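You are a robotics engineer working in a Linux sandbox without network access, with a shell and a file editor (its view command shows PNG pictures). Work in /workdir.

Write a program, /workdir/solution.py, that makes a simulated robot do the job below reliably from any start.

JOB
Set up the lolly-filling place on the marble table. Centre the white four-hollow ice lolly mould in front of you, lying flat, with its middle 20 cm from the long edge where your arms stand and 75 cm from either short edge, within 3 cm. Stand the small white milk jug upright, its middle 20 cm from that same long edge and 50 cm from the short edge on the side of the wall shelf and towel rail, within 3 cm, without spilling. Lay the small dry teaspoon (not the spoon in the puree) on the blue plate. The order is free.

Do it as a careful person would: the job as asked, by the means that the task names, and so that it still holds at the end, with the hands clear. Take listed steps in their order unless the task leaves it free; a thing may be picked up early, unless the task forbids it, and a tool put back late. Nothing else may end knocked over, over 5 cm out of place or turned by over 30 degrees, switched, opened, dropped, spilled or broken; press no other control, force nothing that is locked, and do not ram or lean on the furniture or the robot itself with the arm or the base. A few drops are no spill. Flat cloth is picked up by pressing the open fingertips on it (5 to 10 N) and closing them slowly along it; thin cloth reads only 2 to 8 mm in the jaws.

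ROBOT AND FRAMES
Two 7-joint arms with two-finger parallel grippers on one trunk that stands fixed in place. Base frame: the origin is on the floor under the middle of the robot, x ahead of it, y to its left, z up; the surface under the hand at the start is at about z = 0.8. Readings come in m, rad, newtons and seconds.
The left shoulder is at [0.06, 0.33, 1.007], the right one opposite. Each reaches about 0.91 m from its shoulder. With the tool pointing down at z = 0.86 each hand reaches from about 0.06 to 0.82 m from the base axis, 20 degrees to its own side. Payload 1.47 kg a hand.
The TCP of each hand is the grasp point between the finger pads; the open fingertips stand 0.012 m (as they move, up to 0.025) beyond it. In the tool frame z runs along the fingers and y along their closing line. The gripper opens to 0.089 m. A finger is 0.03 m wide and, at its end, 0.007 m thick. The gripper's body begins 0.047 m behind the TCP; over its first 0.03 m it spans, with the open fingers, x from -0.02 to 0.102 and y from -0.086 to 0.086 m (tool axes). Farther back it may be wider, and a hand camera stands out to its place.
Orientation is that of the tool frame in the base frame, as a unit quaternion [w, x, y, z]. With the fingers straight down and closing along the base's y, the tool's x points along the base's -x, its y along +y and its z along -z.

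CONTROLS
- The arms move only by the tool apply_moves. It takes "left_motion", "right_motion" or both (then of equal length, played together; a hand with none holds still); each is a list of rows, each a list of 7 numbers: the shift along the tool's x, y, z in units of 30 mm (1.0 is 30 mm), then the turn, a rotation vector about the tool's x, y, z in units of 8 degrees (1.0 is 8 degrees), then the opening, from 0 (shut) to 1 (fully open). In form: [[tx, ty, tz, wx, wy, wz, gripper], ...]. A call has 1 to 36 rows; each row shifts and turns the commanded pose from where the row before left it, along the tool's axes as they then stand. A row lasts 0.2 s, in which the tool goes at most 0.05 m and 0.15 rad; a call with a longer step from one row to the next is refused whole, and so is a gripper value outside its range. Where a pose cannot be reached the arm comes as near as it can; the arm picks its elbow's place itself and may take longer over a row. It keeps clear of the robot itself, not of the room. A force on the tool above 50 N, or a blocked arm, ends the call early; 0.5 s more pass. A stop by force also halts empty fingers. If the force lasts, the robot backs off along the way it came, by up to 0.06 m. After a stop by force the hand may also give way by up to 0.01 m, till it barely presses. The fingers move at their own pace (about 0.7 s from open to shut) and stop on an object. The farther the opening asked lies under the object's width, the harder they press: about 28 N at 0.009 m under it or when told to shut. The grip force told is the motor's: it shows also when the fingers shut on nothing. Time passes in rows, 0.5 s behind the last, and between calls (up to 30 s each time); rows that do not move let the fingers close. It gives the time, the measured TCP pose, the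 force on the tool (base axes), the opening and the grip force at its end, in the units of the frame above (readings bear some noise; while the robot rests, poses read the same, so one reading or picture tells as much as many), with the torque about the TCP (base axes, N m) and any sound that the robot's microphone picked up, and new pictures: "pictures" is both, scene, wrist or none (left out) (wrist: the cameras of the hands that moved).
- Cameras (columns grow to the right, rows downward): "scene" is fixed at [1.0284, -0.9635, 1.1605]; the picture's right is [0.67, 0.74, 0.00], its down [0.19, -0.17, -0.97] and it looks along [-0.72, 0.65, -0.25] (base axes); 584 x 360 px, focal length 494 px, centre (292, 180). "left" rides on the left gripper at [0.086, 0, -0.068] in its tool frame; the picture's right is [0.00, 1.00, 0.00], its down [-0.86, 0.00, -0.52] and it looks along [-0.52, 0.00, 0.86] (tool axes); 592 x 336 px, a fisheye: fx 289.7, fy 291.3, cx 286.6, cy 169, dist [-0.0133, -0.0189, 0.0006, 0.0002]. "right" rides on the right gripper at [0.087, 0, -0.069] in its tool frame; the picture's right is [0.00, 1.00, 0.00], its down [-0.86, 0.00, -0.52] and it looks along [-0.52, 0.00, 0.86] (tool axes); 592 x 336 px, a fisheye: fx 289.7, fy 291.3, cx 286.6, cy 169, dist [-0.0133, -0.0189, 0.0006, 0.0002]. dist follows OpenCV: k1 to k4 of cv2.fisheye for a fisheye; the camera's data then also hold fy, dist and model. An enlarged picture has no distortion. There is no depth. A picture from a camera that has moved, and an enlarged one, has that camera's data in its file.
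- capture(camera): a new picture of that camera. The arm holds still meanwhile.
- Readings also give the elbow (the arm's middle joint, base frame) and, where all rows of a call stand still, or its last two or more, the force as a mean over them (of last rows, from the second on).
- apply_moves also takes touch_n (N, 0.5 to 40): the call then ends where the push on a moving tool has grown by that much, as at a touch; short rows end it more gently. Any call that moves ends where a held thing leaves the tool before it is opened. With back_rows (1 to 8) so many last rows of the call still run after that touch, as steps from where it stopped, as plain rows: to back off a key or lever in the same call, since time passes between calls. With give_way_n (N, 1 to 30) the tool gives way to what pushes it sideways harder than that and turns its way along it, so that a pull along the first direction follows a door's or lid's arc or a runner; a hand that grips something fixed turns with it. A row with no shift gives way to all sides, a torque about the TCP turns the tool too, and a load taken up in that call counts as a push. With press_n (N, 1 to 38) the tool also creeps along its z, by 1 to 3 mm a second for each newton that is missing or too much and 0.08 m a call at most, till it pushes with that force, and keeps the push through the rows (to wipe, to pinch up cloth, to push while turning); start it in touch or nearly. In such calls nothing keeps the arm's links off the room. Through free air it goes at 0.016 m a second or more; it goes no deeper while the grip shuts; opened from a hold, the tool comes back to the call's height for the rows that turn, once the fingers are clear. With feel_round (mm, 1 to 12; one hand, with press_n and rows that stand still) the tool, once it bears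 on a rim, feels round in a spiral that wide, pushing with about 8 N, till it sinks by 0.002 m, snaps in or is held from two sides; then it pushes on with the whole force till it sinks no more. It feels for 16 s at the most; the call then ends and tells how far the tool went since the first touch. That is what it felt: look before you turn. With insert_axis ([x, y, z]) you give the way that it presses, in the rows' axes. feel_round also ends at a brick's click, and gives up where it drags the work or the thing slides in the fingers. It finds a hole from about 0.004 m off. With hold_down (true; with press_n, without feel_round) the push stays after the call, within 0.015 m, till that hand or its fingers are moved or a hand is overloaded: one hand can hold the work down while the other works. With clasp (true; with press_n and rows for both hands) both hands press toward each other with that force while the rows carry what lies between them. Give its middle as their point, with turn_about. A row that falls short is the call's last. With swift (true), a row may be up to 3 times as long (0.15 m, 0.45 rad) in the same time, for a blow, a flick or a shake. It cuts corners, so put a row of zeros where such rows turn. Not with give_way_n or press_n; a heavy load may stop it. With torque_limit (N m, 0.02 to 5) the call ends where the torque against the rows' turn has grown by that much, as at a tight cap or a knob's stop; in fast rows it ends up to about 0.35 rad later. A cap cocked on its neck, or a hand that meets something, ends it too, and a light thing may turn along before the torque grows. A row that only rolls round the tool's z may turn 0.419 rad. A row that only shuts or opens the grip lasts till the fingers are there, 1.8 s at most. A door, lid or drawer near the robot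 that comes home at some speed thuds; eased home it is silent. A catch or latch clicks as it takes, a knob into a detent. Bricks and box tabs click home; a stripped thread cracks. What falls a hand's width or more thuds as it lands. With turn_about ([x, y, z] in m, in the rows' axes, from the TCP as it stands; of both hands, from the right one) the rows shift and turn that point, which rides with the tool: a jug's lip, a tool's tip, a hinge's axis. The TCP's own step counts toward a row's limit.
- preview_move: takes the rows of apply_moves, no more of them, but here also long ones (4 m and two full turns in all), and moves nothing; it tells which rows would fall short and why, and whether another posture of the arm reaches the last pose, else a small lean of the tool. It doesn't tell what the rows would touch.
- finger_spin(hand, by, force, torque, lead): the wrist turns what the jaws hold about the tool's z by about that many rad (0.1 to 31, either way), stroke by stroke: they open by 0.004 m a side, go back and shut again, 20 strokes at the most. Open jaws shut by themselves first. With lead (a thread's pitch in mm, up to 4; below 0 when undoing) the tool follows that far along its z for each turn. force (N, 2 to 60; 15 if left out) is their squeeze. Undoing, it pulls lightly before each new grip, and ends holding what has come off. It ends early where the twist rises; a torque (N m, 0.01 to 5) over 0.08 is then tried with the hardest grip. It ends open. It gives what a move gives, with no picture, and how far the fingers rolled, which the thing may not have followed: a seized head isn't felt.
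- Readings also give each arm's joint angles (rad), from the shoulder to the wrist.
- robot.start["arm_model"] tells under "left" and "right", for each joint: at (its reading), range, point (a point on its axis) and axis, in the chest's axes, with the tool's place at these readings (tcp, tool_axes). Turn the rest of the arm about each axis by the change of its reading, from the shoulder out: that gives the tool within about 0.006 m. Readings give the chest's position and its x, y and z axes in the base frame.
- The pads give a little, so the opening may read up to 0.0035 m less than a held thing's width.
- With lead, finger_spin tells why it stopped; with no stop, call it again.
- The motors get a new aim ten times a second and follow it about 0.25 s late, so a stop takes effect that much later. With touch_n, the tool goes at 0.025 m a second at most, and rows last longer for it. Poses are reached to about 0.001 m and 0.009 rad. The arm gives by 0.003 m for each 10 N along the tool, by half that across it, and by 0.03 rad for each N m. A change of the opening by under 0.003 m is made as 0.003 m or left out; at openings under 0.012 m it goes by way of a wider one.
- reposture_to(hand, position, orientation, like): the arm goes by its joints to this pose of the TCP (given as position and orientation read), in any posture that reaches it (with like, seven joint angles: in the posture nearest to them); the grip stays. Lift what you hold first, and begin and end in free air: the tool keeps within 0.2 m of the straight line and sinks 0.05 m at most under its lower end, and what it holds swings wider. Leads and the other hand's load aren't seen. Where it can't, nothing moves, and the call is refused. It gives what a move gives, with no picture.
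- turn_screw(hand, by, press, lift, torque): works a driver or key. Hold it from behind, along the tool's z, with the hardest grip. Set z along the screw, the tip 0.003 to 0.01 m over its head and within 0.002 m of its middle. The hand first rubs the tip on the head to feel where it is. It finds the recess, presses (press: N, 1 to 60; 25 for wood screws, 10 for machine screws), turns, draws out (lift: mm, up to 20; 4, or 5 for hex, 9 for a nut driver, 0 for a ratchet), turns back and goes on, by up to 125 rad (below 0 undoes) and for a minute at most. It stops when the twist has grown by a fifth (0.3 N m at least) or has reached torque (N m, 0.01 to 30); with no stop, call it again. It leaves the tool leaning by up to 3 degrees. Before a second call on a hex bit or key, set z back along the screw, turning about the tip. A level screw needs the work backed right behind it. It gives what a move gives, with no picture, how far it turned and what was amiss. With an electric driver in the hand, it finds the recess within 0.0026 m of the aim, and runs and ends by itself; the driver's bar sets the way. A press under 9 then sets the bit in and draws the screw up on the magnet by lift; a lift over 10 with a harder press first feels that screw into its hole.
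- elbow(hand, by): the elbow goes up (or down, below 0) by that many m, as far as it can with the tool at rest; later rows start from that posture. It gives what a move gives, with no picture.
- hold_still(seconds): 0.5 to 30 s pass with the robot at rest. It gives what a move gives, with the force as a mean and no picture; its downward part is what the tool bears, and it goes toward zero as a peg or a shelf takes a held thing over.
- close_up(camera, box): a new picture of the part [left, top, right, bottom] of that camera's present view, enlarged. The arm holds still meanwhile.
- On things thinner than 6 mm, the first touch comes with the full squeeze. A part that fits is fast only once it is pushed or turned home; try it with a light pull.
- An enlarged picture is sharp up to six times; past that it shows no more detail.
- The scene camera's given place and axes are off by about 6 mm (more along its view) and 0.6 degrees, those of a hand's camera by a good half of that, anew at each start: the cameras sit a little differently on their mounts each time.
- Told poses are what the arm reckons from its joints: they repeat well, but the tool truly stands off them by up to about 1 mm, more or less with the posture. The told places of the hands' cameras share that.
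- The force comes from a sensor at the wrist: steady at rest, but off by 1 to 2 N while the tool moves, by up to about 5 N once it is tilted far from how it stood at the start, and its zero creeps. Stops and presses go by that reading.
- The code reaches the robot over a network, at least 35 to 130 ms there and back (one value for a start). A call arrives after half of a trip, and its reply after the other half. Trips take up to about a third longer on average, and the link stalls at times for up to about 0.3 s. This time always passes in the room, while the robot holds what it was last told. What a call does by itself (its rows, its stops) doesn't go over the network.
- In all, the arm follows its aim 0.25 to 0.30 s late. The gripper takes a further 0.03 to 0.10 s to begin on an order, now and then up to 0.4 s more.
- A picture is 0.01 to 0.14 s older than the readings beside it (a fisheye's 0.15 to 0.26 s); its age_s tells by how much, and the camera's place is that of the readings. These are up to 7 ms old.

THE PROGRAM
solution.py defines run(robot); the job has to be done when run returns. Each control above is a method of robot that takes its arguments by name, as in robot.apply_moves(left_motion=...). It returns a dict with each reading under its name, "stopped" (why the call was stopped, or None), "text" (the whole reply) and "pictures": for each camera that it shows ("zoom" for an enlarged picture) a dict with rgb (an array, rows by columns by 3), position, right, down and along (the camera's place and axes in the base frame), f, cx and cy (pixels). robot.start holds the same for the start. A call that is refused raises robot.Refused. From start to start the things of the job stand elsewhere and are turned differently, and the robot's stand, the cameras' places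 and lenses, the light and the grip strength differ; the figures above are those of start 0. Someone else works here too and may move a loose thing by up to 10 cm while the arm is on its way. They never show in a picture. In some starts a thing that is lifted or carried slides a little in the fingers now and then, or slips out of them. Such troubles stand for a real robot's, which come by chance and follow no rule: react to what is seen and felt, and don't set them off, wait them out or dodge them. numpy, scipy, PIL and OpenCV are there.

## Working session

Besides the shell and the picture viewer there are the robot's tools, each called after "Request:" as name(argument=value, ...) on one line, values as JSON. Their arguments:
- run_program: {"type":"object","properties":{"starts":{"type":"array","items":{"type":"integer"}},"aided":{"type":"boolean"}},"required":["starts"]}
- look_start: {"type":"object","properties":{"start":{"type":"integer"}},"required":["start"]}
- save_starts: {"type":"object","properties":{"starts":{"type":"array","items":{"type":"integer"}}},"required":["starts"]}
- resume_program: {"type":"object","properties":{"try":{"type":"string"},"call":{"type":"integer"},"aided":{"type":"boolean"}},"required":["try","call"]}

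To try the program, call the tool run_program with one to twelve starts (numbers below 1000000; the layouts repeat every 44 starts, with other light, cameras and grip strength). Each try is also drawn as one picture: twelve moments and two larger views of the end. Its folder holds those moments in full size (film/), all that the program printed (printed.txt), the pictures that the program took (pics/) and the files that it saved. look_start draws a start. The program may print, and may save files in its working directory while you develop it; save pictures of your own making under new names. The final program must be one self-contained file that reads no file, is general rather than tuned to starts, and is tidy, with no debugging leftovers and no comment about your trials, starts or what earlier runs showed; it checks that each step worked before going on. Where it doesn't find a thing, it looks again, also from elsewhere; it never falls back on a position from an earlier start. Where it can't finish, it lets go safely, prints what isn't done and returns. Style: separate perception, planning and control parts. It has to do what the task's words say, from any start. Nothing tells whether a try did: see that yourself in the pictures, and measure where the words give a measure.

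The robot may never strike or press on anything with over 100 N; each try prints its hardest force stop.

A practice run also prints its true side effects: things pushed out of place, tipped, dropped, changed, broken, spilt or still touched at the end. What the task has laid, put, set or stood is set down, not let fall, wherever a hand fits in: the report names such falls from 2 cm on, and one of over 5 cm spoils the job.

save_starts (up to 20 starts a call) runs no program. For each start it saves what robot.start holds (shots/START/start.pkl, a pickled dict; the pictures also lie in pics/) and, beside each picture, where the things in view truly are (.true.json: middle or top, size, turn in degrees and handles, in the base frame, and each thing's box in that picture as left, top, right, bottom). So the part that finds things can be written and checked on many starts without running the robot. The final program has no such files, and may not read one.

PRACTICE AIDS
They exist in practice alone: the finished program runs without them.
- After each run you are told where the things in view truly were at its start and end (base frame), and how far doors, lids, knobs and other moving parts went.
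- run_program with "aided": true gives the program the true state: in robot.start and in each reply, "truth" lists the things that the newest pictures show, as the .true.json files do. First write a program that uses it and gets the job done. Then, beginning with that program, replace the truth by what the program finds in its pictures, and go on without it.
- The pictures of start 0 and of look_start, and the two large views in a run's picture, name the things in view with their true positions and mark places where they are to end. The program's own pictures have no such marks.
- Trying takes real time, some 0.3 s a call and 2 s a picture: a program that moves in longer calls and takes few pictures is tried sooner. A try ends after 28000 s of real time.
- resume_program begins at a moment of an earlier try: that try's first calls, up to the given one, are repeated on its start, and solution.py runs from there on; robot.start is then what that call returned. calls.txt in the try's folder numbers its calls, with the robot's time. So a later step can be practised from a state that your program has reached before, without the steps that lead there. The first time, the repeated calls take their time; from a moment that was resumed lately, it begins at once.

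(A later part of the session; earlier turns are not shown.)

Request:
run_program(starts=[89,98,67,50,49,57], aided=true)

```text
start 89: the program ran to its end; ended at 383 s after 155 calls; force stops 0; side effects: none; picture: runs/015_start89/film.png
truly, at the start (base frame, m): milk jug middle [0.4, -0.418, 0.85], turned -90.0 degrees; marble table top [0.7, 0.0, 0.8], turned -90.0 degrees; teaspoon middle [0.75, -0.25, 0.807], turned -90.0 degrees; dessert plate top [0.48, 0.28, 0.806], turned -90.0 degrees; ice lolly mould middle [0.704, -0.072, 0.813], turned -137.0 degrees; side plate middle [0.48, 0.28, 0.81], turned -90.0 degrees; lolly stick middle [0.614, -0.385, 0.821], turned -87.0 degrees; lolly stick middle [0.634, -0.385, 0.821], turned -92.0 degrees; lolly stick middle [0.655, -0.385, 0.821], turned -88.0 degrees; saucer middle [0.645, -0.385, 0.81], turned -90.0 degrees; lolly stick middle [0.676, -0.385, 0.821], turned -94.0 degrees; spoon middle [0.719, 0.196, 0.857], turned -50.0 degrees; bowl middle [0.752, 0.157, 0.837], turned -90.0 degrees
truly, at the end (base frame, m): milk jug middle [0.475, -0.264, 0.85], turned -91.0 degrees; marble table top [0.7, 0.0, 0.8], turned -90.0 degrees; teaspoon middle [0.475, 0.276, 0.813], turned -151.0 degrees; dessert plate top [0.48, 0.28, 0.806], turned -90.0 degrees; ice lolly mould middle [0.466, -0.003, 0.813], turned -90.0 degrees; banana middle [0.6, 0.63, 0.819], turned -78.0 degrees; dial middle [0.62, 0.47, 0.848], turned to 0.0 degrees (shut 0.0, open 355.0); kitchen timer middle [0.62, 0.47, 0.817], turned -102.0 degrees; lolly stick middle [0.614, -0.385, 0.821], turned -87.0 degrees; side plate middle [0.48, 0.28, 0.81], turned -90.0 degrees
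truly, parts that move: dial turns from 0 (shut) to 355 (open) degrees: 0 at the start, 0 to 0 on the way, 0 at the end; kitchen scale tare button slides from 0 (shut) to 2 (open) mm: -0 at the start, -0 to -0 on the way, -0 at the end
perturb teaspoon [ 0.7502 -0.2492] -> [ 0.8299 -0.2106] -77
teaspoon: it does not show where it was
perturb mould [ 0.7169 -0.0865] -> [ 0.7371 -0.1682] -38
REAL RUN
mould: it slipped out of the fingers
[]

start 98: the program ran to its end; ended at 1052 s after 467 calls; force stops 0; side effects: none; picture: runs/015_start98/film.png
truly, at the start (base frame, m): milk jug middle [0.4, -0.468, 0.85], turned -90.0 degrees; marble table top [0.7, -0.05, 0.8], turned -90.0 degrees; teaspoon middle [0.75, -0.3, 0.807], turned -90.0 degrees; dessert plate top [0.48, 0.23, 0.806], turned -90.0 degrees; ice lolly mould middle [0.704, -0.122, 0.813], turned -137.0 degrees; side plate middle [0.48, 0.23, 0.81], turned -90.0 degrees; spoon middle [0.719, 0.146, 0.857], turned -50.0 degrees; bowl middle [0.752, 0.107, 0.837], turned -90.0 degrees; cutlery drawer middle [0.507, 0.245, 0.698], slid to 0.0 (shut 0.0, open 0.34)
truly, at the end (base frame, m): milk jug middle [0.477, -0.311, 0.85], turned -86.0 degrees; marble table top [0.7, -0.05, 0.8], turned -90.0 degrees; teaspoon middle [0.629, -0.37, 0.818], turned -77.0 degrees; dessert plate top [0.48, 0.23, 0.806], turned -90.0 degrees; ice lolly mould middle [0.47, -0.052, 0.813], turned -90.0 degrees; banana middle [0.6, 0.58, 0.819], turned -78.0 degrees; dial middle [0.62, 0.42, 0.848], turned to 0.0 degrees (shut 0.0, open 355.0); lolly stick middle [0.614, -0.435, 0.821], turned -87.0 degrees; lolly stick middle [0.618, -0.435, 0.823], turned -86.0 degrees; kitchen timer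 middle [0.62, 0.42, 0.817], turned -102.0 degrees
truly, parts that move: cutlery drawer slides from 0 (shut) to 340 (open) mm: 0 at the start, 0 to 0 on the way, 0 at the end; dial turns from 0 (shut) to 355 (open) degrees: 0 at the start, 0 to 0 on the way, 0 at the end; linen drawer slides from 0 (shut) to 340 (open) mm: 0 at the start, 0 to 0 on the way, 0 at the end; kitchen scale tare button slides from 0 (shut) to 2 (open) mm: -0 at the start, -0 to -0 on the way, -0 at the end
perturb teaspoon [ 0.7491 -0.2993] -> [ 0.8064 -0.2337] -91
teaspoon: it does not show where it was
teaspoon: not made out from above, looking from other sides
perturb mould [ 0.7182 -0.1375] -> [ 0.7026 -0.2271] -41
REAL RUN
teaspoon: it slipped out of the fingers
teaspoon: not made out from above, looking from other sides
teaspoon: not made out from above, looking from other sides
teaspoon: the jaws closed to 0 mm, which is not its width
teaspoon: not made out from above, looking from other sides
teaspoon: it does not show where it was
teaspoon: not made out from above, looking from other sides
teaspoon: it does not show where it was
teaspoon: not made out from above, looking from other sides
teaspoon: the jaws closed to 0 mm, which is not its width
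teaspoon: the jaws closed to 0 mm, which is not its width
teaspoon: the jaws closed to 0 mm, which is not its width
teaspoon: the jaws closed to 0 mm, which is not its width
teaspoon: the jaws closed to 0 mm, which is not its width
teaspoon: the jaws closed to 0 mm, which is not its width
jug: the carry was stopped short
jug: the carry was stopped short
['the teaspoon is not on the blue plate']

start 67: the program ran to its end; ended at 403 s after 156 calls; force stops 0; side effects: none; picture: runs/015_start67/film.png
truly, at the start (base frame, m): milk jug middle [0.35, -0.268, 0.85], turned -90.0 degrees; marble table top [0.65, 0.15, 0.8], turned -90.0 degrees; teaspoon middle [0.7, -0.1, 0.807], turned -90.0 degrees; dessert plate top [0.43, 0.43, 0.806], turned -90.0 degrees; ice lolly mould middle [0.654, 0.078, 0.813], turned -137.0 degrees; lolly stick middle [0.564, -0.235, 0.821], turned -87.0 degrees; lolly stick middle [0.584, -0.235, 0.821], turned -92.0 degrees; lolly stick middle [0.605, -0.235, 0.821], turned -88.0 degrees; saucer middle [0.595, -0.235, 0.81], turned -90.0 degrees; lolly stick middle [0.626, -0.235, 0.821], turned -94.0 degrees; side plate middle [0.43, 0.43, 0.81], turned -90.0 degrees; spoon middle [0.669, 0.346, 0.857], turned -50.0 degrees
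truly, at the end (base frame, m): milk jug middle [0.427, -0.112, 0.85], turned -87.0 degrees; marble table top [0.65, 0.15, 0.8], turned -90.0 degrees; teaspoon middle [0.432, 0.43, 0.813], turned -53.0 degrees; dessert plate top [0.43, 0.43, 0.806], turned -90.0 degrees; ice lolly mould middle [0.417, 0.15, 0.813], turned -90.0 degrees; side plate middle [0.43, 0.43, 0.81], turned -90.0 degrees; dial middle [0.57, 0.62, 0.848], turned to 0.0 degrees (shut 0.0, open 355.0); kitchen timer middle [0.57, 0.62, 0.817], turned -102.0 degrees; banana middle [0.55, 0.78, 0.819], turned -78.0 degrees
truly, parts that move: dial turns from 0 (shut) to 355 (open) degrees: 0 at the start, 0 to 0 on the way, 0 at the end; kitchen scale tare button slides from 0 (shut) to 2 (open) mm: -0 at the start, -0 to -0 on the way, -0 at the end
perturb teaspoon [ 0.7019 -0.0987] -> [ 0.7697 -0.0528] -90
teaspoon: it does not show where it was
perturb mould [0.6691 0.0611] -> [0.7683 0.0624] -57
REAL RUN
[]

start 50: the program ran to its end; ended at 423 s after 170 calls; force stops 0; side effects: none; picture: runs/015_start50/film.png
truly, at the start (base frame, m): milk jug middle [0.35, -0.368, 0.85], turned -90.0 degrees; marble table top [0.65, 0.05, 0.8], turned -90.0 degrees; teaspoon middle [0.7, -0.2, 0.807], turned -90.0 degrees; dessert plate top [0.43, 0.33, 0.806], turned -90.0 degrees; ice lolly mould middle [0.654, -0.022, 0.813], turned -137.0 degrees; lolly stick middle [0.564, -0.335, 0.821], turned -87.0 degrees; lolly stick middle [0.584, -0.335, 0.821], turned -92.0 degrees; lolly stick middle [0.605, -0.335, 0.821], turned -88.0 degrees; saucer middle [0.595, -0.335, 0.81], turned -90.0 degrees; lolly stick middle [0.626, -0.335, 0.821], turned -94.0 degrees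; side plate middle [0.43, 0.33, 0.81], turned -90.0 degrees; silicone spatula middle [0.62, -0.57, 0.806], turned -8.0 degrees; spoon middle [0.669, 0.246, 0.857], turned -50.0 degrees; bowl middle [0.702, 0.207, 0.837], turned -90.0 degrees
truly, at the end (base frame, m): milk jug middle [0.425, -0.208, 0.85], turned -91.0 degrees; marble table top [0.65, 0.05, 0.8], turned -90.0 degrees; teaspoon middle [0.433, 0.33, 0.813], turned 1.0 degrees; dessert plate top [0.43, 0.33, 0.806], turned -90.0 degrees; ice lolly mould middle [0.418, 0.052, 0.813], turned -90.0 degrees; dial middle [0.57, 0.52, 0.848], turned to 0.0 degrees (shut 0.0, open 355.0); banana middle [0.55, 0.68, 0.819], turned -78.0 degrees; kitchen timer middle [0.57, 0.52, 0.817], turned -102.0 degrees; side plate middle [0.43, 0.33, 0.81], turned -90.0 degrees; silicone spatula middle [0.62, -0.57, 0.806], turned -8.0 degrees; lolly stick middle [0.564, -0.335, 0.821], turned -87.0 degrees; lolly stick middle [0.584, -0.335, 0.821], turned -92.0 degrees
truly, parts that move: dial turns from 0 (shut) to 355 (open) degrees: 0 at the start, 0 to 0 on the way, 0 at the end; kitchen scale tare button slides from 0 (shut) to 2 (open) mm: -0 at the start, -0 to -0 on the way, -0 at the end
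perturb teaspoon [ 0.6992 -0.1971] -> [ 0.7568 -0.1151] -75
perturb mould [ 0.6659 -0.0355] -> [ 0.6057 -0.1156] -53
REAL RUN
[]

start 49: the program ran to its end; ended at 526 s after 217 calls; force stops 0; side effects: none; picture: runs/015_start49/film.png
truly, at the start (base frame, m): milk jug middle [0.3, -0.268, 0.85], turned -90.0 degrees; marble table top [0.6, 0.15, 0.8], turned -90.0 degrees; teaspoon middle [0.65, -0.1, 0.807], turned -90.0 degrees; dessert plate top [0.38, 0.43, 0.806], turned -90.0 degrees; ice lolly mould middle [0.604, 0.078, 0.813], turned -137.0 degrees; lolly stick middle [0.514, -0.235, 0.821], turned -87.0 degrees; lolly stick middle [0.534, -0.235, 0.821], turned -92.0 degrees; lolly stick middle [0.555, -0.235, 0.821], turned -88.0 degrees; saucer middle [0.545, -0.235, 0.81], turned -90.0 degrees; lolly stick middle [0.576, -0.235, 0.821], turned -94.0 degrees; spoon middle [0.619, 0.346, 0.857], turned -50.0 degrees; side plate middle [0.38, 0.43, 0.81], turned -90.0 degrees; bowl middle [0.652, 0.307, 0.837], turned -90.0 degrees; silicone spatula middle [0.57, -0.47, 0.806], turned -8.0 degrees; dial middle [0.52, 0.62, 0.848], turned to 0.0 degrees (shut 0.0, open 355.0); kitchen timer middle [0.52, 0.62, 0.817], turned -102.0 degrees
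truly, at the end (base frame, m): milk jug middle [0.377, -0.111, 0.85], turned -89.0 degrees; marble table top [0.6, 0.15, 0.8], turned -90.0 degrees; teaspoon middle [0.38, 0.427, 0.813], turned -124.0 degrees; dessert plate top [0.38, 0.43, 0.806], turned -90.0 degrees; ice lolly mould middle [0.365, 0.148, 0.813], turned -90.0 degrees; dial middle [0.52, 0.62, 0.848], turned to 0.0 degrees (shut 0.0, open 355.0); side plate middle [0.38, 0.43, 0.81], turned -90.0 degrees; kitchen timer middle [0.52, 0.62, 0.817], turned -102.0 degrees; banana middle [0.5, 0.78, 0.819], turned -78.0 degrees; silicone spatula middle [0.57, -0.47, 0.806], turned -8.0 degrees
truly, parts that move: dial turns from 0 (shut) to 355 (open) degrees: 0 at the start, 0 to 0 on the way, 0 at the end; kitchen scale tare button slides from 0 (shut) to 2 (open) mm: -0 at the start, -0 to -0 on the way, -0 at the end
perturb teaspoon [ 0.6505 -0.1013] -> [ 0.7411 -0.14  ] -78
perturb mould [0.6186 0.0605] -> [0.708  0.0264] -62
REAL RUN
teaspoon: it slipped out of the fingers
mould: it slipped out of the fingers
mould: the carry was stopped short
[]

start 57: the program ran to its end; ended at 382 s after 147 calls; force stops 0; side effects: none; picture: runs/015_start57/film.png
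truly, at the start (base frame, m): milk jug middle [0.3, -0.468, 0.85], turned -90.0 degrees; marble table top [0.6, -0.05, 0.8], turned -90.0 degrees; teaspoon middle [0.65, -0.3, 0.807], turned -90.0 degrees; dessert plate top [0.38, 0.23, 0.806], turned -90.0 degrees; ice lolly mould middle [0.604, -0.122, 0.813], turned -137.0 degrees; lolly stick middle [0.514, -0.435, 0.821], turned -87.0 degrees; lolly stick middle [0.534, -0.435, 0.821], turned -92.0 degrees; lolly stick middle [0.555, -0.435, 0.821], turned -88.0 degrees; lolly stick middle [0.576, -0.435, 0.821], turned -94.0 degrees; saucer middle [0.545, -0.435, 0.81], turned -90.0 degrees; spoon middle [0.619, 0.146, 0.857], turned -50.0 degrees; bowl middle [0.652, 0.107, 0.837], turned -90.0 degrees; side plate middle [0.38, 0.23, 0.81], turned -90.0 degrees; silicone spatula middle [0.57, -0.67, 0.806], turned -8.0 degrees; lettuce middle [0.808, 0.069, 0.844], turned -90.0 degrees
truly, at the end (base frame, m): milk jug middle [0.376, -0.309, 0.85], turned -91.0 degrees; marble table top [0.6, -0.05, 0.8], turned -90.0 degrees; teaspoon middle [0.379, 0.231, 0.813], turned 180.0 degrees; dessert plate top [0.38, 0.23, 0.806], turned -90.0 degrees; ice lolly mould middle [0.367, -0.05, 0.813], turned -91.0 degrees; banana middle [0.5, 0.58, 0.819], turned -78.0 degrees; dial middle [0.52, 0.42, 0.848], turned to 0.0 degrees (shut 0.0, open 355.0); lolly stick middle [0.514, -0.435, 0.821], turned -87.0 degrees; lolly stick middle [0.534, -0.435, 0.821], turned -92.0 degrees; kitchen timer middle [0.52, 0.42, 0.817], turned -102.0 degrees; lolly stick middle [0.555, -0.435, 0.821], turned -88.0 degrees; saucer middle [0.545, -0.435, 0.81], turned -90.0 degrees; lolly stick middle [0.576, -0.435, 0.821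], turned -94.0 degrees; silicone spatula middle [0.57, -0.67, 0.806], turned -8.0 degrees
truly, parts that move: dial turns from 0 (shut) to 355 (open) degrees: 0 at the start, 0 to 0 on the way, 0 at the end; kitchen scale tare button slides from 0 (shut) to 2 (open) mm: -0 at the start, -0 to -0 on the way, -0 at the end
perturb teaspoon [ 0.6511 -0.3004] -> [ 0.714 -0.247] -90
perturb mould [ 0.6191 -0.1371] -> [ 0.5409 -0.1197] -46
REAL RUN
[]
```

```bash
cd /workdir && grep -v "  look" runs/015_start98/trace.txt | sed 's/array//g;s/np.float64//;s/3.141592653589793/pi/' | sed -n '/^PLAN/,$p' | grep -v "v 0.2 t None" | cut -c1-190 | head -150
```

```text
PLAN teaspoon (('right', pi), (0.008, 0), ([ 0., -6.]), 'floor', 0.0, 0.61, True, 2.78, ([0.4817, 0.2289]), -15, (0.03000000000000006))
    cand [(0.72, [0.749, -0.299], -89), (0.72, [0.749, -0.299], -89), (0.44, [0.75, -0.255], 88)]
  match teaspoon 1 True (0.72, ([ 0.7491, -0.2993]), -89)
>>> perturb teaspoon [ 0.7491 -0.2993] -> [ 0.8064 -0.2337] -91
right to [ 0.7428 -0.3095  0.89  ] v 0.08 t None err [0.     0.0003 0.0013]  [0.6, -0.6, 0.1] 0.0216 q7 -1.403 elb 1.2079 97.1 
    cand [(0.74, [0.749, -0.298], -88), (0.5, [0.75, -0.256], 90)]
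  unmoved True
right to [ 0.7428 -0.3095  0.85  ] v 0.025 t 4.0 err [-0.0003  0.0001 -0.0007]  [0.3, -0.5, -0.1] 0.0216 q7 -1.389 elb 1.1949 100.6 
    cand [(0.33, [0.703, -0.216], 33), (0.32, [0.698, -0.184], -132)]
  unmoved False
>>> teaspoon: it does not show where it was
right to [ 0.7425 -0.3094  0.97  ] v 0.08 t None err [ 0.0003 -0.0004  0.0003]  [0.6, -0.5, -0.4] 0.0216 q7 -1.431 elb 1.223 103.8 
    cand [(0.45, [0.741, -0.358], -89), (0.45, [0.708, -0.21], 37), (0.44, [0.698, -0.217], 38)]
  match teaspoon 1 False (0.72, ([ 0.7491, -0.2996]), -89)
>>> teaspoon: not made out from above, looking from other sides
    cand [(0.74, [0.742, -0.36], -90), (0.37, [0.644, -0.444], 95), (0.35, [0.669, -0.429], -100)]
  match teaspoon 3 True (0.74, ([ 0.7421, -0.3602]), -90)
== end of go
PLAN mould (('right', 0.0), (0, 0), ([10.,  0.]), 'floor', 0.0, 0.26, True, 1.36, ([ 0.486, -0.052]), 0, (0.014))
    cand [(0.67, [0.718, -0.138], -47), (0.47, [0.674, -0.178], -48), (0.43, [0.763, -0.096], -47)]
  match mould 1 True (0.67, ([ 0.7182, -0.1375]), -47)
>>> perturb mould [ 0.7182 -0.1375] -> [ 0.7026 -0.2271] -41
left to [ 0.7077 -0.1263  0.9051] v 0.08 t None err [ 0.0002 -0.0001 -0.0007]  [0.2, 0.2, 0.1] 0.0396 q7 -0.187 elb 1.1629 136.9 
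    cand [(0.58, [0.717, -0.136], -47), (0.39, [0.673, -0.177], -47)]
  unmoved True
left to [ 0.7077 -0.1263  0.8631] v 0.025 t 4.0 err [ 0.0004 -0.0001  0.0001]  [0.0, 0.0, -0.1] 0.0396 q7 -0.202 elb 1.1461 140.3 
    cand [(0.62, [0.717, -0.136], -47), (0.41, [0.673, -0.178], -47)]
  unmoved True
left to [ 0.7077 -0.1263  0.8351] v 0.02 t 4.0 err [ 0.0001 -0.0002  0.0001]  [0.4, 0.2, -0.3] 0.0396 q7 -0.206 elb 1.132 143.6 
grip 0.0 0.0187 [-0.2, 0.3, 2.5]
left to [ 0.7082 -0.1264  0.8471] v 0.03 t None err [-0.0003  0.0007 -0.0026]  [0.2, -0.1, -1.5] 0.0187 q7 -0.211 elb 1.137 147.3 
left to [ 0.691  -0.2169  0.8471] v 0.08 t None err [ 0.0006 -0.0005  0.0005]  [0.2, 0.4, -2.2] 0.0187 q7 0.098 elb 1.0942 149.7 
left to [ 0.6916 -0.2174  0.8291] v 0.008 t 3.5 err [ 0.0001 -0.0002  0.0128] stopped in row 7 (left hand): the force on the tool changed  [0.3, 0.1, -0.3] 0.018 q7 0.098 elb 1.0911 151.7 
grip 0.04 0.04 [0.1, 0.1, -0.5]
left to [ 0.6917 -0.2176  0.9751] v 0.08 t None err [-0.0008 -0.0002  0.0001]  [-0.1, 0.2, -0.6] 0.04 q7 0.068 elb 1.136 156.6 
    cand [(0.6, [0.702, -0.227], -41), (0.6, [0.702, -0.227], -41), (0.44, [0.662, -0.272], -41)]
  match mould 1 True (0.6, ([ 0.7019, -0.2265]), -41)
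== end of go
>>> REAL RUN
REAL
    cand [(0.95, [0.482, 0.229], 1), (0.7, [0.99, 0.349], -180), (0.44, [0.463, 0.24], 1)]
  match plate 12 True (0.95, ([0.4819, 0.2292]), 1)
    cand [(0.6, [0.7, -0.226], -41), (0.45, [0.661, -0.272], -41), (0.4, [0.74, -0.18], -41)]
  match mould 12 True (0.6, ([ 0.7004, -0.2263]), -41)
    cand [(0.66, [0.399, -0.451], -87), (0.42, [0.97, -0.041], -136), (0.41, [0.977, 0.423], -102)]
  match jug 12 True (0.66, ([ 0.3989, -0.4512]), -87)
    cand [(0.67, [0.742, -0.361], -90), (0.49, [0.729, -0.651], 169), (0.48, [1.012, 0.361], -47)]
  match teaspoon 12 True (0.67, ([ 0.7425, -0.3607]), -90)
PLAN teaspoon (('right', pi), (0.008, 0), ([-0., -3.]), 'floor', 0.0, 0.32, True, 4.04, ([0.4819, 0.2292]), -45, (0.036))
    cand [(0.68, [0.743, -0.361], -88), (0.59, [0.703, -0.298], 46), (0.49, [0.66, -0.45], 92)]
  match teaspoon 1 True (0.68, ([ 0.7433, -0.361 ]), -88)
right to [ 0.7423 -0.3691  0.8859] v 0.08 t None err [-0.0007  0.0002 -0.0006]  [-0.4, -0.3, -0.5] 0.0221 q7 -1.695 elb 1.1727 250.1 
    cand [(0.76, [0.742, -0.36], -89), (0.59, [0.701, -0.299], 46)]
  unmoved True
right to [ 0.7423 -0.3691  0.8459] v 0.025 t 4.0 err [0.0003 0.0004 0.    ]  [-0.4, -0.3, -0.4] 0.0221 q7 -1.696 elb 1.167 253.4 
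    cand [(0.66, [0.743, -0.362], -87), (0.51, [0.698, -0.303], 45)]
  unmoved True
right to [ 0.7426 -0.3687  0.8209] v 0.008 t 3.0 err [-0.0002 -0.0003  0.0053] stopped in row 14 (right hand): the force on the tool change [0.1, -0.4, 0.3] 0.0221 q7 -1.696 elb 1.1612 257.3
right to [ 0.7424 -0.369   0.8272] v 0.01 t None err [-0.0002 -0.0002 -0.0003]  [-0.3, -0.3, 0.0] 0.0221 q7 -1.696 elb 1.1609 258.1 
grip 0.0 0.0065 [-0.2, -0.3, 0.1]
right to [ 0.7423 -0.3692  0.8619] v 0.03 t None err [0.0006 0.0004 0.0006]  [-0.4, -0.4, -0.6] 0.0065 q7 -1.693 elb 1.1699 262.6 
right to [0.4867 0.2226 0.8559] v 0.1 t None err [ 0.1054 -0.6091  0.0063] stopped in row 10 (right hand): the held thing left the tool [-0.1, -0.2, 0.0] 0.0 q7 -1.443 elb 1.2699 265.3 
>>> teaspoon: it slipped out of the fingers
grip 0.022 0.0221 [-0.3, -0.1, 0.1]
right to [ 0.5922 -0.3865  0.9659] v 0.08 t None err [-0.0005  0.      0.0003]  [-0.1, -0.4, -0.4] 0.0221 q7 -1.428 elb 1.2861 269.8 
    cand [(0.51, [0.666, -0.337], 80), (0.5, [0.613, -0.316], -53), (0.49, [0.599, -0.304], 148)]
  match teaspoon 1 False (0.68, ([ 0.595 , -0.3791]), -105)
>>> teaspoon: not made out from above, looking from other sides
    cand [(0.48, [0.652, -0.38], -102), (0.47, [0.654, -0.375], -102), (0.42, [0.684, -0.305], 60)]
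  match teaspoon 3 True (0.44, ([ 0.6525, -0.3796]), -102)
== end of go
PLAN teaspoon (('right', pi), (-0.03, 0), ([0., 0.]), 'floor', 0.026, 1.19, True, 3.93, ([0.4819, 0.2292]), -12, (0.03600000000000002))
    cand [(0.59, [0.65, -0.383], -112), (0.51, [0.707, -0.3], 48), (0.5, [0.683, -0.313], 61)]
  match teaspoon 1 True (0.56, ([ 0.6504, -0.3833]), -112)
PLAN teaspoon (('right', pi), (-0.03, 0), ([0., 0.]), 'floor', 0.026, 1.18, False, 5.67, ([ 0.4704, -0.1433]), -82, (0.03600000000000002))
    cand [(0.53, [0.649, -0.383], -100), (0.52, [0.701, -0.302], 46), (0.48, [0.657, -0.355], -124)]
  match teaspoon 1 False (0.56, ([ 0.6504, -0.3833]), -112)
>>> teaspoon: not made out from above, looking from other sides
    cand [(0.45, [0.742, -0.233], -143), (0.43, [0.65, -0.379], -99), (0.39, [0.68, -0.305], 61)]
  match teaspoon 3 True (0.39, ([ 0.6496, -0.3787]), -99)
PLAN teaspoon (('right', 0.0), (-0.03, 0), ([0., 0.]), 'floor', 0.026, 1.2, True, 4.03, ([0.4819, 0.2292]), 21, (0.03600000000000002))
    cand [(0.59, [0.651, -0.374], -100), (0.48, [0.673, -0.323], 60), (0.46, [0.657, -0.348], 78)]
  match teaspoon 1 True (0.54, ([ 0.6512, -0.3741]), -100)
right to [ 0.6562 -0.3445  0.911 ] v 0.08 t None err [-0.0003 -0.0001 -0.0006]  [-0.3, -0.3, 0.1] 0.0223 q7 1.539 elb 1.2371 311.6 
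    cand [(0.58, [0.652, -0.373], -100), (0.47, [0.604, -0.288], -48)]
  unmoved True
right to [ 0.6562 -0.3445  0.871 ] v 0.025 t 4.0 err [0.0006 0.0002 0.0005]  [-0.3, -0.3, -0.1] 0.0223 q7 1.524 elb 1.228 314.9 
    cand [(0.57, [0.65, -0.376], -103), (0.46, [0.656, -0.348], -100)]
  unmoved True
right to [ 0.6568 -0.3443  0.82  ] v 0.008 t 3.0 err [0.0002 0.     0.0312] stopped in row 17 (right hand): the force on the tool change [-0.4, -0.5, 0.3] 0.0223 q7 1.513 elb 1.222 319.2 
right to [ 0.657  -0.3443  0.8522] v 0.01 t None err [-0.0004  0.0002  0.    ]  [-0.2, -0.4, -0.1] 0.0223 q7 1.515 elb 1.2229 320.1 
grip 0.0 0.0 [-0.2, -0.5, 1.6]
>>> teaspoon: the jaws closed to 0 mm, which is not its width
grip 0.022 0.0221 [-0.2, -0.4, -0.2]
right to [ 0.6566 -0.3445  0.965 ] v 0.08 t None err [0.     0.0005 0.0005]  [-0.3, -0.2, -0.2] 0.0221 q7 1.56 elb 1.245 326.6 
    cand [(0.62, [0.657, -0.374], -90), (0.46, [0.66, -0.349], 84), (0.42, [0.703, -0.294], 48)]
  match teaspoon 1 True (0.57, ([ 0.6574, -0.374 ]), -90)
== end of go
PLAN teaspoon (('right', pi), (-0.03, 0), ([0., 0.]), 'floor', 0.026, 1.2, True, 4.02, ([0.4819, 0.2292]), 0, (0.03600000000000002))
    cand [(0.5, [0.663, -0.363], 84), (0.48, [0.634, -0.263], 135), (0.46, [0.666, -0.451], 76)]
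  match teaspoon 1 False (0.57, ([ 0.6574, -0.374 ]), -90)
>>> teaspoon: not made out from above, looking from other sides
    cand [(0.43, [0.741, -0.233], -142), (0.42, [0.652, -0.376], -96), (0.42, [0.652, -0.376], -96)]
  match teaspoon 3 True (0.37, ([ 0.6523, -0.3764]), -96)
right to [ 0.6554 -0.3466  0.911 ] v 0.08 t None err [0.0006 0.0007 0.0002]  [-0.3, -0.5, -0.1] 0.0216 q7 -1.51 elb 1.2449 352.3 
    cand [(0.56, [0.663, -0.364], 86), (0.48, [0.635, -0.266], 136)]
  unmoved True
right to [ 0.6554 -0.3466  0.871 ] v 0.025 t 4.0 err [-0.0007 -0.0003 -0.0002]  [-0.3, -0.6, -0.1] 0.0216 q7 -1.511 elb 1.236 355.8 
    cand [(0.51, [0.702, -0.315], -128), (0.46, [0.637, -0.266], 133)]
  unmoved False
>>> teaspoon: it does not show where it was
right to [ 0.6547 -0.3469  0.965 ] v 0.08 t None err [0.0004 0.0003 0.0006]  [-0.3, -0.3, -0.2] 0.0216 q7 -1.504 elb 1.25 358.6 
    cand [(0.49, [0.661, -0.363], 84), (0.48, [0.633, -0.262], 135), (0.48, [0.71, -0.294], 48)]
  match teaspoon 1 False (0.37, ([ 0.652 , -0.3764]), -96)
>>> teaspoon: not made out from above, looking from other sides
    cand [(0.43, [0.742, -0.234], -144), (0.38, [0.652, -0.377], -96), (0.38, [0.682, -0.305], 64)]
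  match teaspoon 3 True (0.38, ([ 0.7934, -0.4751]), 83)
== end of go
PLAN teaspoon (('right', 0.0), (0.008, 0), ([ 10., -18.]), 'floor', 0.0, 2.51, True, 6.04, ([0.4819, 0.2292]), 53, (0.034999999999999996))
    cand [(0.57, [0.814, -0.485], -96), (0.56, [0.814, -0.484], -98), (0.56, [0.814, -0.485], -98)]
  match teaspoon 1 True (0.57, ([ 0.8145, -0.4851]), -96)
PLAN teaspoon (('right', pi), (0.008, 0), ([ 10., -24.]), 'floor', 0.0, 3.74, True, 7.17, ([0.4819, 0.2292]), -126, (0.03))
    cand [(0.52, [0.816, -0.487], -92), (0.52, [0.816, -0.487], -92), (0.44, [0.818, -0.508], -93)]
  match teaspoon 1 True (0.52, ([ 0.8158, -0.4871]), -92)
right to [ 0.8053 -0.4989  0.8922] v 0.08 t None err [-0.0002  0.0013 -0.0008]  [-0.2, 0.2, -0.1] 0.0216 q7 -1.995 elb 1.153 380.7 
    cand [(0.52, [0.873, -0.398], 9), (0.47, [0.894, -0.4], 15)]
  unmoved True
right to [ 0.8053 -0.4989  0.8522] v 0.025 t 4.0 err [ 0.0002 -0.0003  0.001 ]  [0.1, 0.4, -0.2] 0.0216 q7 -2.03 elb 1.14 384.0 
    cand [(0.52, [0.824, -0.496], -80), (0.5, [0.891, -0.402], 15)]
  unmoved False
>>> teaspoon: it does not show where it was
right to [ 0.8055 -0.4992  0.9722] v 0.08 t None err [-0.0005 -0.0003  0.0001]  [0.1, -0.3, -0.7] 0.0216 q7 -1.937 elb 1.1609 387.3 
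    cand [(0.55, [0.817, -0.49], -93), (0.55, [0.817, -0.49], -93), (0.48, [0.815, -0.504], -96)]
  match teaspoon 1 True (0.55, ([ 0.8166, -0.4898]), -93)
== end of go
PLAN teaspoon (('right', 0.0), (0.008, 0), ([-10.,  24.]), 'floor', 0.0, 3.68, True, 7.22, ([0.4819, 0.2292]), -3, (0.03))
    cand [(0.45, [0.812, -0.489], 100), (0.43, [0.815, -0.506], -94), (0.38, [0.795, -0.486], 85)]
  match teaspoon 1 False (0.55, ([ 0.8166, -0.4898]), -93)
>>> teaspoon: not made out from above, looking from other sides
    cand [(0.51, [0.728, -0.651], 170), (0.51, [0.728, -0.651], 170), (0.38, [0.678, -0.424], -104)]
  match teaspoon 3 True (0.51, ([ 0.7281, -0.6506]), 170)
PLAN teaspoon (('right', pi), (0.008, 0), ([15., -0.]), 'floor', 0.0, 0.61, True, 4.11, ([0.4819, 0.2292]), 170, (0.03))
    cand [(0.53, [0.714, -0.659], -176), (0.52, [0.723, -0.702], 169), (0.51, [0.727, -0.705], 171)]
  match teaspoon 1 True (0.53, ([ 0.7143, -0.6587]), -176)
PLAN teaspoon (('right', pi), (0.008, 0), ([15., -0.]), 'floor', 0.0, 0.63, True, 4.05, ([0.4819, 0.2292]), -191, (0.03))
    cand [(0.57, [0.726, -0.653], 172), (0.57, [0.726, -0.653], 172), (0.55, [0.73, -0.703], 172)]
  match teaspoon 1 True (0.57, ([ 0.7261, -0.6533]), 172)
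PLAN teaspoon (('right', pi), (0.008, 0), ([15., -0.]), 'floor', 0.0, 0.62, True, 4.18, ([0.4819, 0.2292]), 172, (0.03))
    cand [(0.53, [0.723, -0.701], 169), (0.53, [0.723, -0.701], 169), (0.5, [0.73, -0.654], 171)]
  match teaspoon 1 True (0.53, ([ 0.7231, -0.7014]), 169)
```

View /workdir/runs/015_start98/film.png

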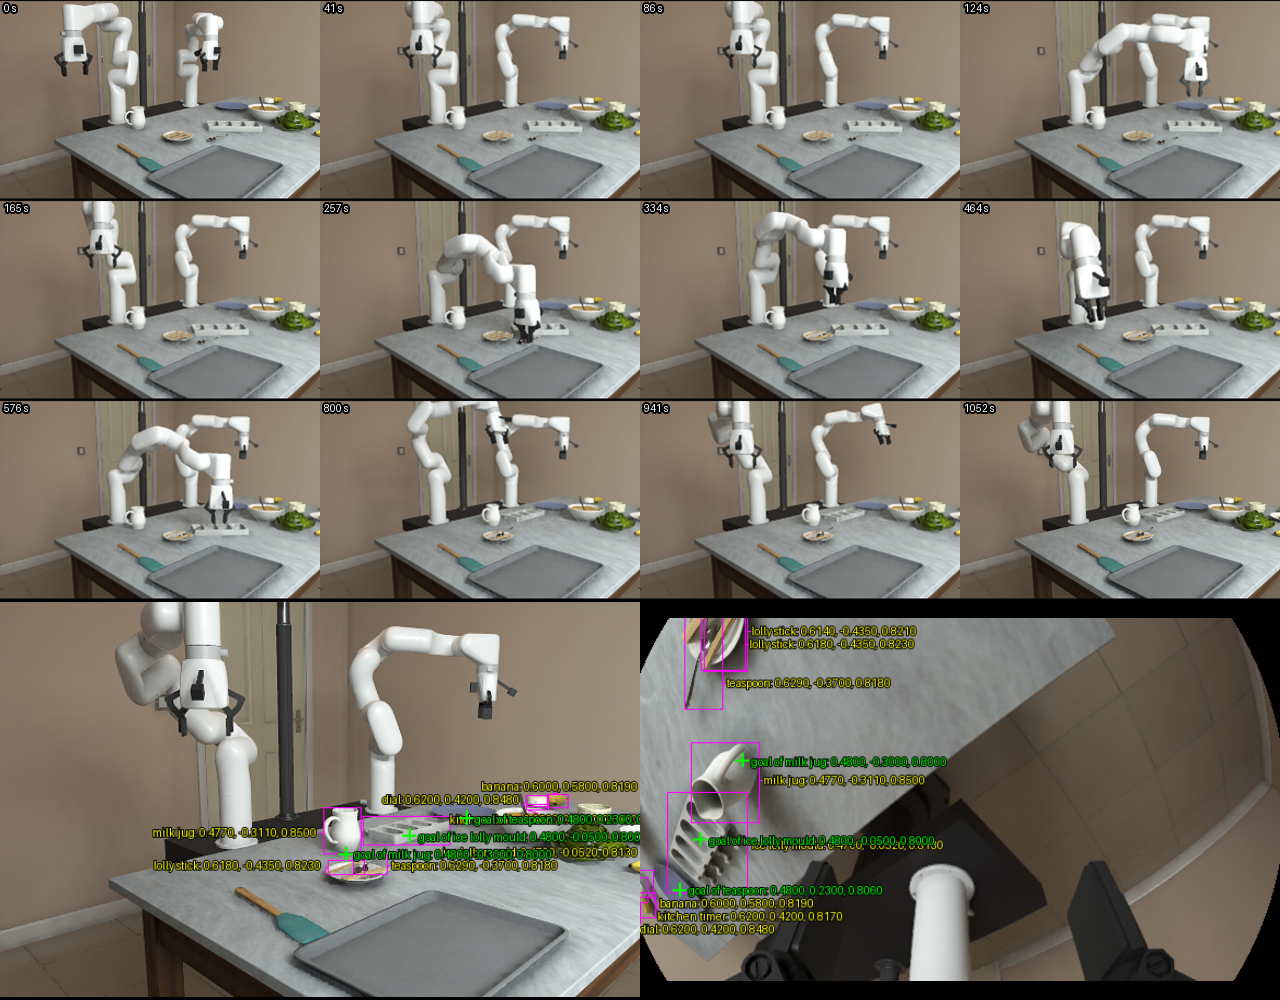

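```bash
cd /workdir && ls && wc -l src/*.py && cat src/a_*.py src/b_*.py
```

```text
dev
final.py
m_a.png
m_b.png
pics
runs
shots
solution.py
src
start0
summ.py
summ2.py
v.png
  116 src/a_head.py
  101 src/b_shapes.py
  210 src/c_perc.py
   73 src/d_map.py
  105 src/e_scene.py
  319 src/f_plan.py
  167 src/g_control.py
  168 src/h_job.py
 1259 total
"""Set up the lolly-filling place: centre the mould, stand the jug, lay the teaspoon on the plate.

Parts: geometry and the things' shapes, perception (hand cameras), planning (grasps and routes),
control (arm moves and grips), and the job that ties them together.
Units are metres, radians and newtons, in the base frame; a "height" counts from the table top.
"""
import itertools
from collections import Counter
from contextlib import suppress
from dataclasses import dataclass, field, replace

import cv2
import numpy as np
from scipy import fft, ndimage, optimize, sparse
from scipy.sparse.csgraph import dijkstra
from scipy.spatial.transform import Rotation

# ======================================================================================
# Geometry
# ======================================================================================

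TABLE_Z = 0.80
TABLE_LENGTH = 1.50
WORK_DEPTH = 0.80   # how far from the near edge the table is mapped
SIDES = {"right": -1, "left": 1}


def wrap(angle):
    return (angle + np.pi) % (2 * np.pi) - np.pi


def unit(angle):
    return np.array([np.cos(angle), np.sin(angle)])


def turned(points, angle):
    """Plane points or vectors, turned about the origin."""
    c, s = np.cos(angle), np.sin(angle)
    return np.asarray(points) @ np.array([[c, s], [-s, c]])


def norm(vector):
    return float(np.linalg.norm(vector))


def fingertip_reach(opening):
    """How far the fingertips stand beyond the TCP; the fingers swing on a parallelogram."""
    return np.sqrt(0.055 ** 2 - (opening / 2 - 0.009) ** 2) - 0.030


@dataclass(frozen=True)
class Place:
    """Where a thing lies on the table: its origin and the direction of its own x axis."""
    xy: np.ndarray
    yaw: float

    def point(self, local):
        return self.xy + turned(local, self.yaw)

    def local(self, xy):
        return turned(xy - self.xy, -self.yaw)

    def agrees(self, other, along, across, turn):
        x, y = self.local(other.xy)
        return abs(x) < along and abs(y) < across and abs(wrap(other.yaw - self.yaw)) < turn


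@dataclass(frozen=True)
class Pose:
    """A tool pose. heading: the side that the camera is on; lean: the way and angle that the
    fingers point off the vertical."""
    p: np.ndarray
    heading: float
    lean: np.ndarray = field(default_factory=lambda: np.zeros(2))

    @property
    def axes(self):
        tilt = Rotation.from_rotvec([self.lean[1], -self.lean[0], 0.0]).as_matrix()
        c, s = unit(self.heading)
        return tilt @ np.array([[c, s, 0.0], [s, -c, 0.0], [0.0, 0.0, -1.0]])

    @staticmethod
    def from_reading(position, quaternion):
        axes = Rotation.from_quat([*quaternion[1:], quaternion[0]]).as_matrix()
        fingers = axes[:, 2]
        sine = norm(fingers[:2])
        lean = fingers[:2] / max(sine, 1e-9) * np.arctan2(sine, -fingers[2])
        side = Rotation.from_rotvec([-lean[1], lean[0], 0.0]).apply(axes[:, 0])
        return Pose(np.array(position, float), float(np.arctan2(side[1], side[0])), lean)

    def raised(self, by):
        return replace(self, p=self.p + [0.0, 0.0, by])

    def carried(self, source, target):
        """The pose that this one becomes when a held thing goes from one place to another."""
        turn = target.yaw - source.yaw
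        xy = target.xy + turned(self.p[:2] - source.xy, turn)
        return Pose(np.r_[xy, self.p[2]], self.heading + turn, turned(self.lean, turn))


class Grid:
    """A raster over the table; rows run along x, columns along y."""

    def __init__(self, low, high, cell):
        self.low, self.cell = np.array(low, float), cell
        steps = [np.arange(a, b, cell, dtype=np.float32) for a, b in zip(low, high)]
        self.xy = np.stack(np.meshgrid(*steps, indexing="ij"), -1)
        self.shape = self.xy.shape[:2]

    def index(self, xy):
        return (np.asarray(xy) - self.low) / self.cell

    def sample(self, image, xy, order=1):
        at = np.moveaxis(self.index(xy), -1, 0)
        return ndimage.map_coordinates(image, at, order=order)


# ======================================================================================
# The things' shapes
# ======================================================================================

def curve(corners, height, weight=1.0):
    """An edge that a camera sees from above: (height, points, normal angles, weights)."""
    corners = np.array(corners, float)
    run = np.r_[0, np.cumsum(np.linalg.norm(np.diff(corners, axis=0), axis=1))]
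    at = np.linspace(0, run[-1], int(run[-1] / 0.0015) + 2)
    points = np.stack([np.interp(at, run, corners[:, k]) for k in (0, 1)], 1)
    step = np.diff(points, axis=0)
    return (height, (points[1:] + points[:-1]) / 2, np.arctan2(step[:, 0], -step[:, 1]),
            np.full(len(step), weight))


def mirrored(half):
    """The closed outline of a shape that is symmetric about its x axis."""
    half = np.array(half, float)
    return np.vstack([half, half[::-1] * [1, -1], half[:1]])


def ellipse(centre, a, b):
    return centre + unit(np.linspace(0, 2 * np.pi, 73)).T * [a, b]


def box_points(x0, x1, y0, y1, step=0.008):
    xs, ys = (np.linspace(a, b, int(np.ceil((b - a) / step)) + 1) for a, b in ((x0, x1), (y0, y1)))
    return np.array(list(itertools.product(xs, ys)))


def disc_points(radius):
    inner = box_points(-radius, radius, -radius, radius)
    return np.vstack([inner[np.hypot(*inner.T) < radius], ellipse((0, 0), radius, radius)[::2]])


@dataclass(frozen=True, eq=False)
class Shape:
    """What is known of a thing, in its own frame. Each is symmetric about its x axis."""
    name: str
    edges: list             # curves that it is recognised by
    footprint: np.ndarray   # points that it covers
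    height: float
    middle: float = 0.0           # x of the middle of its outline
    channels: tuple = ("grey",)   # the picture channels that show its edges
    tint: float = 0.0             # how much bluer it is than the marble
    round: bool = False

    @property
    def radius(self):
        return float(np.hypot(*self.footprint.T).max())


def mould_shape():
    """Origin in the middle of the block, x along the hollows and away from the stick tabs."""
    hollow = mirrored([(0.044, 0.003), (0.042, 0.010), (0.037, 0.0155), (0.030, 0.0188),
                       (0.015, 0.021), (0.0, 0.022), (-0.020, 0.0226), (-0.030, 0.0218),
                       (-0.037, 0.0185), (-0.0405, 0.012), (-0.0415, 0.003)])
    outline = [(0.048, 0.0), (0.048, 0.110), (0.046, 0.116), (0.040, 0.118), (-0.040, 0.118),
               (-0.046, 0.116), (-0.048, 0.110)]
    for y in (0.09, 0.03):
        outline += [(-0.048, y + 0.01), (-0.0437, y + 0.009), (-0.0437, y - 0.009), (-0.048, y - 0.01)]
    edges = [curve(mirrored(outline), 0.026)]
    for y in (-0.09, -0.03, 0.03, 0.09):
        edges += [curve(hollow + [0, y], 0.026), curve(ellipse((-0.076, y), 0.007, 0.0075), 0.020, 2)]
    footprint = np.vstack([box_points(-0.049, 0.049, -0.12, 0.12), box_points(-0.085, -0.055, -0.098, 0.098)])
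    return Shape("mould", edges, footprint, 0.026, middle=-0.020)


def jug_shape():
    """Origin on the body's axis, x toward the handle."""
    angles = np.radians(np.arange(-180, 181, 5))
    radius = np.interp(np.abs(angles), np.radians([0, 135, 157, 170, 180]), [0.031, 0.031, 0.0328, 0.0365, 0.0386])
    edges = [curve((unit(angles) * (radius - wall)).T, 0.099, weight) for wall, weight in ((0, 1), (0.0035, 0.6))]
    for y in (-0.0058, 0.0058):
        edges += [curve([(0.036, y), (0.060, y)], 0.082, 1.5), curve([(0.060, y), (0.072, y)], 0.070, 1.5)]
    footprint = np.vstack([disc_points(0.038), box_points(0.04, 0.077, -0.006, 0.006)])
    return Shape("jug", edges, footprint, 0.10, middle=0.019)


def spoon_shape():
    """Origin half way along, x toward the bowl."""
    edges = [curve(ellipse((0.048, 0), 0.022, 0.0143), 0.011, 1.5)]
    for side in (-1, 1):
        edges += [curve([(0.025, 0.0028 * side), (0.015, 0.0018 * side), (-0.015, 0.0033 * side)], 0.011),
                  curve([(-0.015, 0.0033 * side), (-0.060, 0.0046 * side), (-0.067, 0.004 * side),
                         (-0.070, 0.0)], 0.004),
                  curve([(0.018, 0.013 * side), (-0.070, 0.014 * side)], 0.004, -0.5),
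                  curve([(-0.078, 0.004 * side), (-0.110, 0.004 * side)], 0.004, -1.0),
                  curve([(0.078, 0.004 * side), (0.110, 0.004 * side)], 0.004, -1.0)]
    footprint = np.vstack([box_points(-0.07, 0.02, -0.004, 0.004), box_points(0.028, 0.07, -0.014, 0.014)])
    return Shape("teaspoon", edges, footprint, 0.014, channels=("grey", "blue"))


def plate_shape():
    edges = [curve(ellipse((0, 0), 0.099, 0.099), 0.019)]
    return Shape("plate", edges, disc_points(0.1), 0.02, channels=("blue",), tint=0.2, round=True)


MOULD, JUG, SPOON, PLATE = mould_shape(), jug_shape(), spoon_shape(), plate_shape()
```

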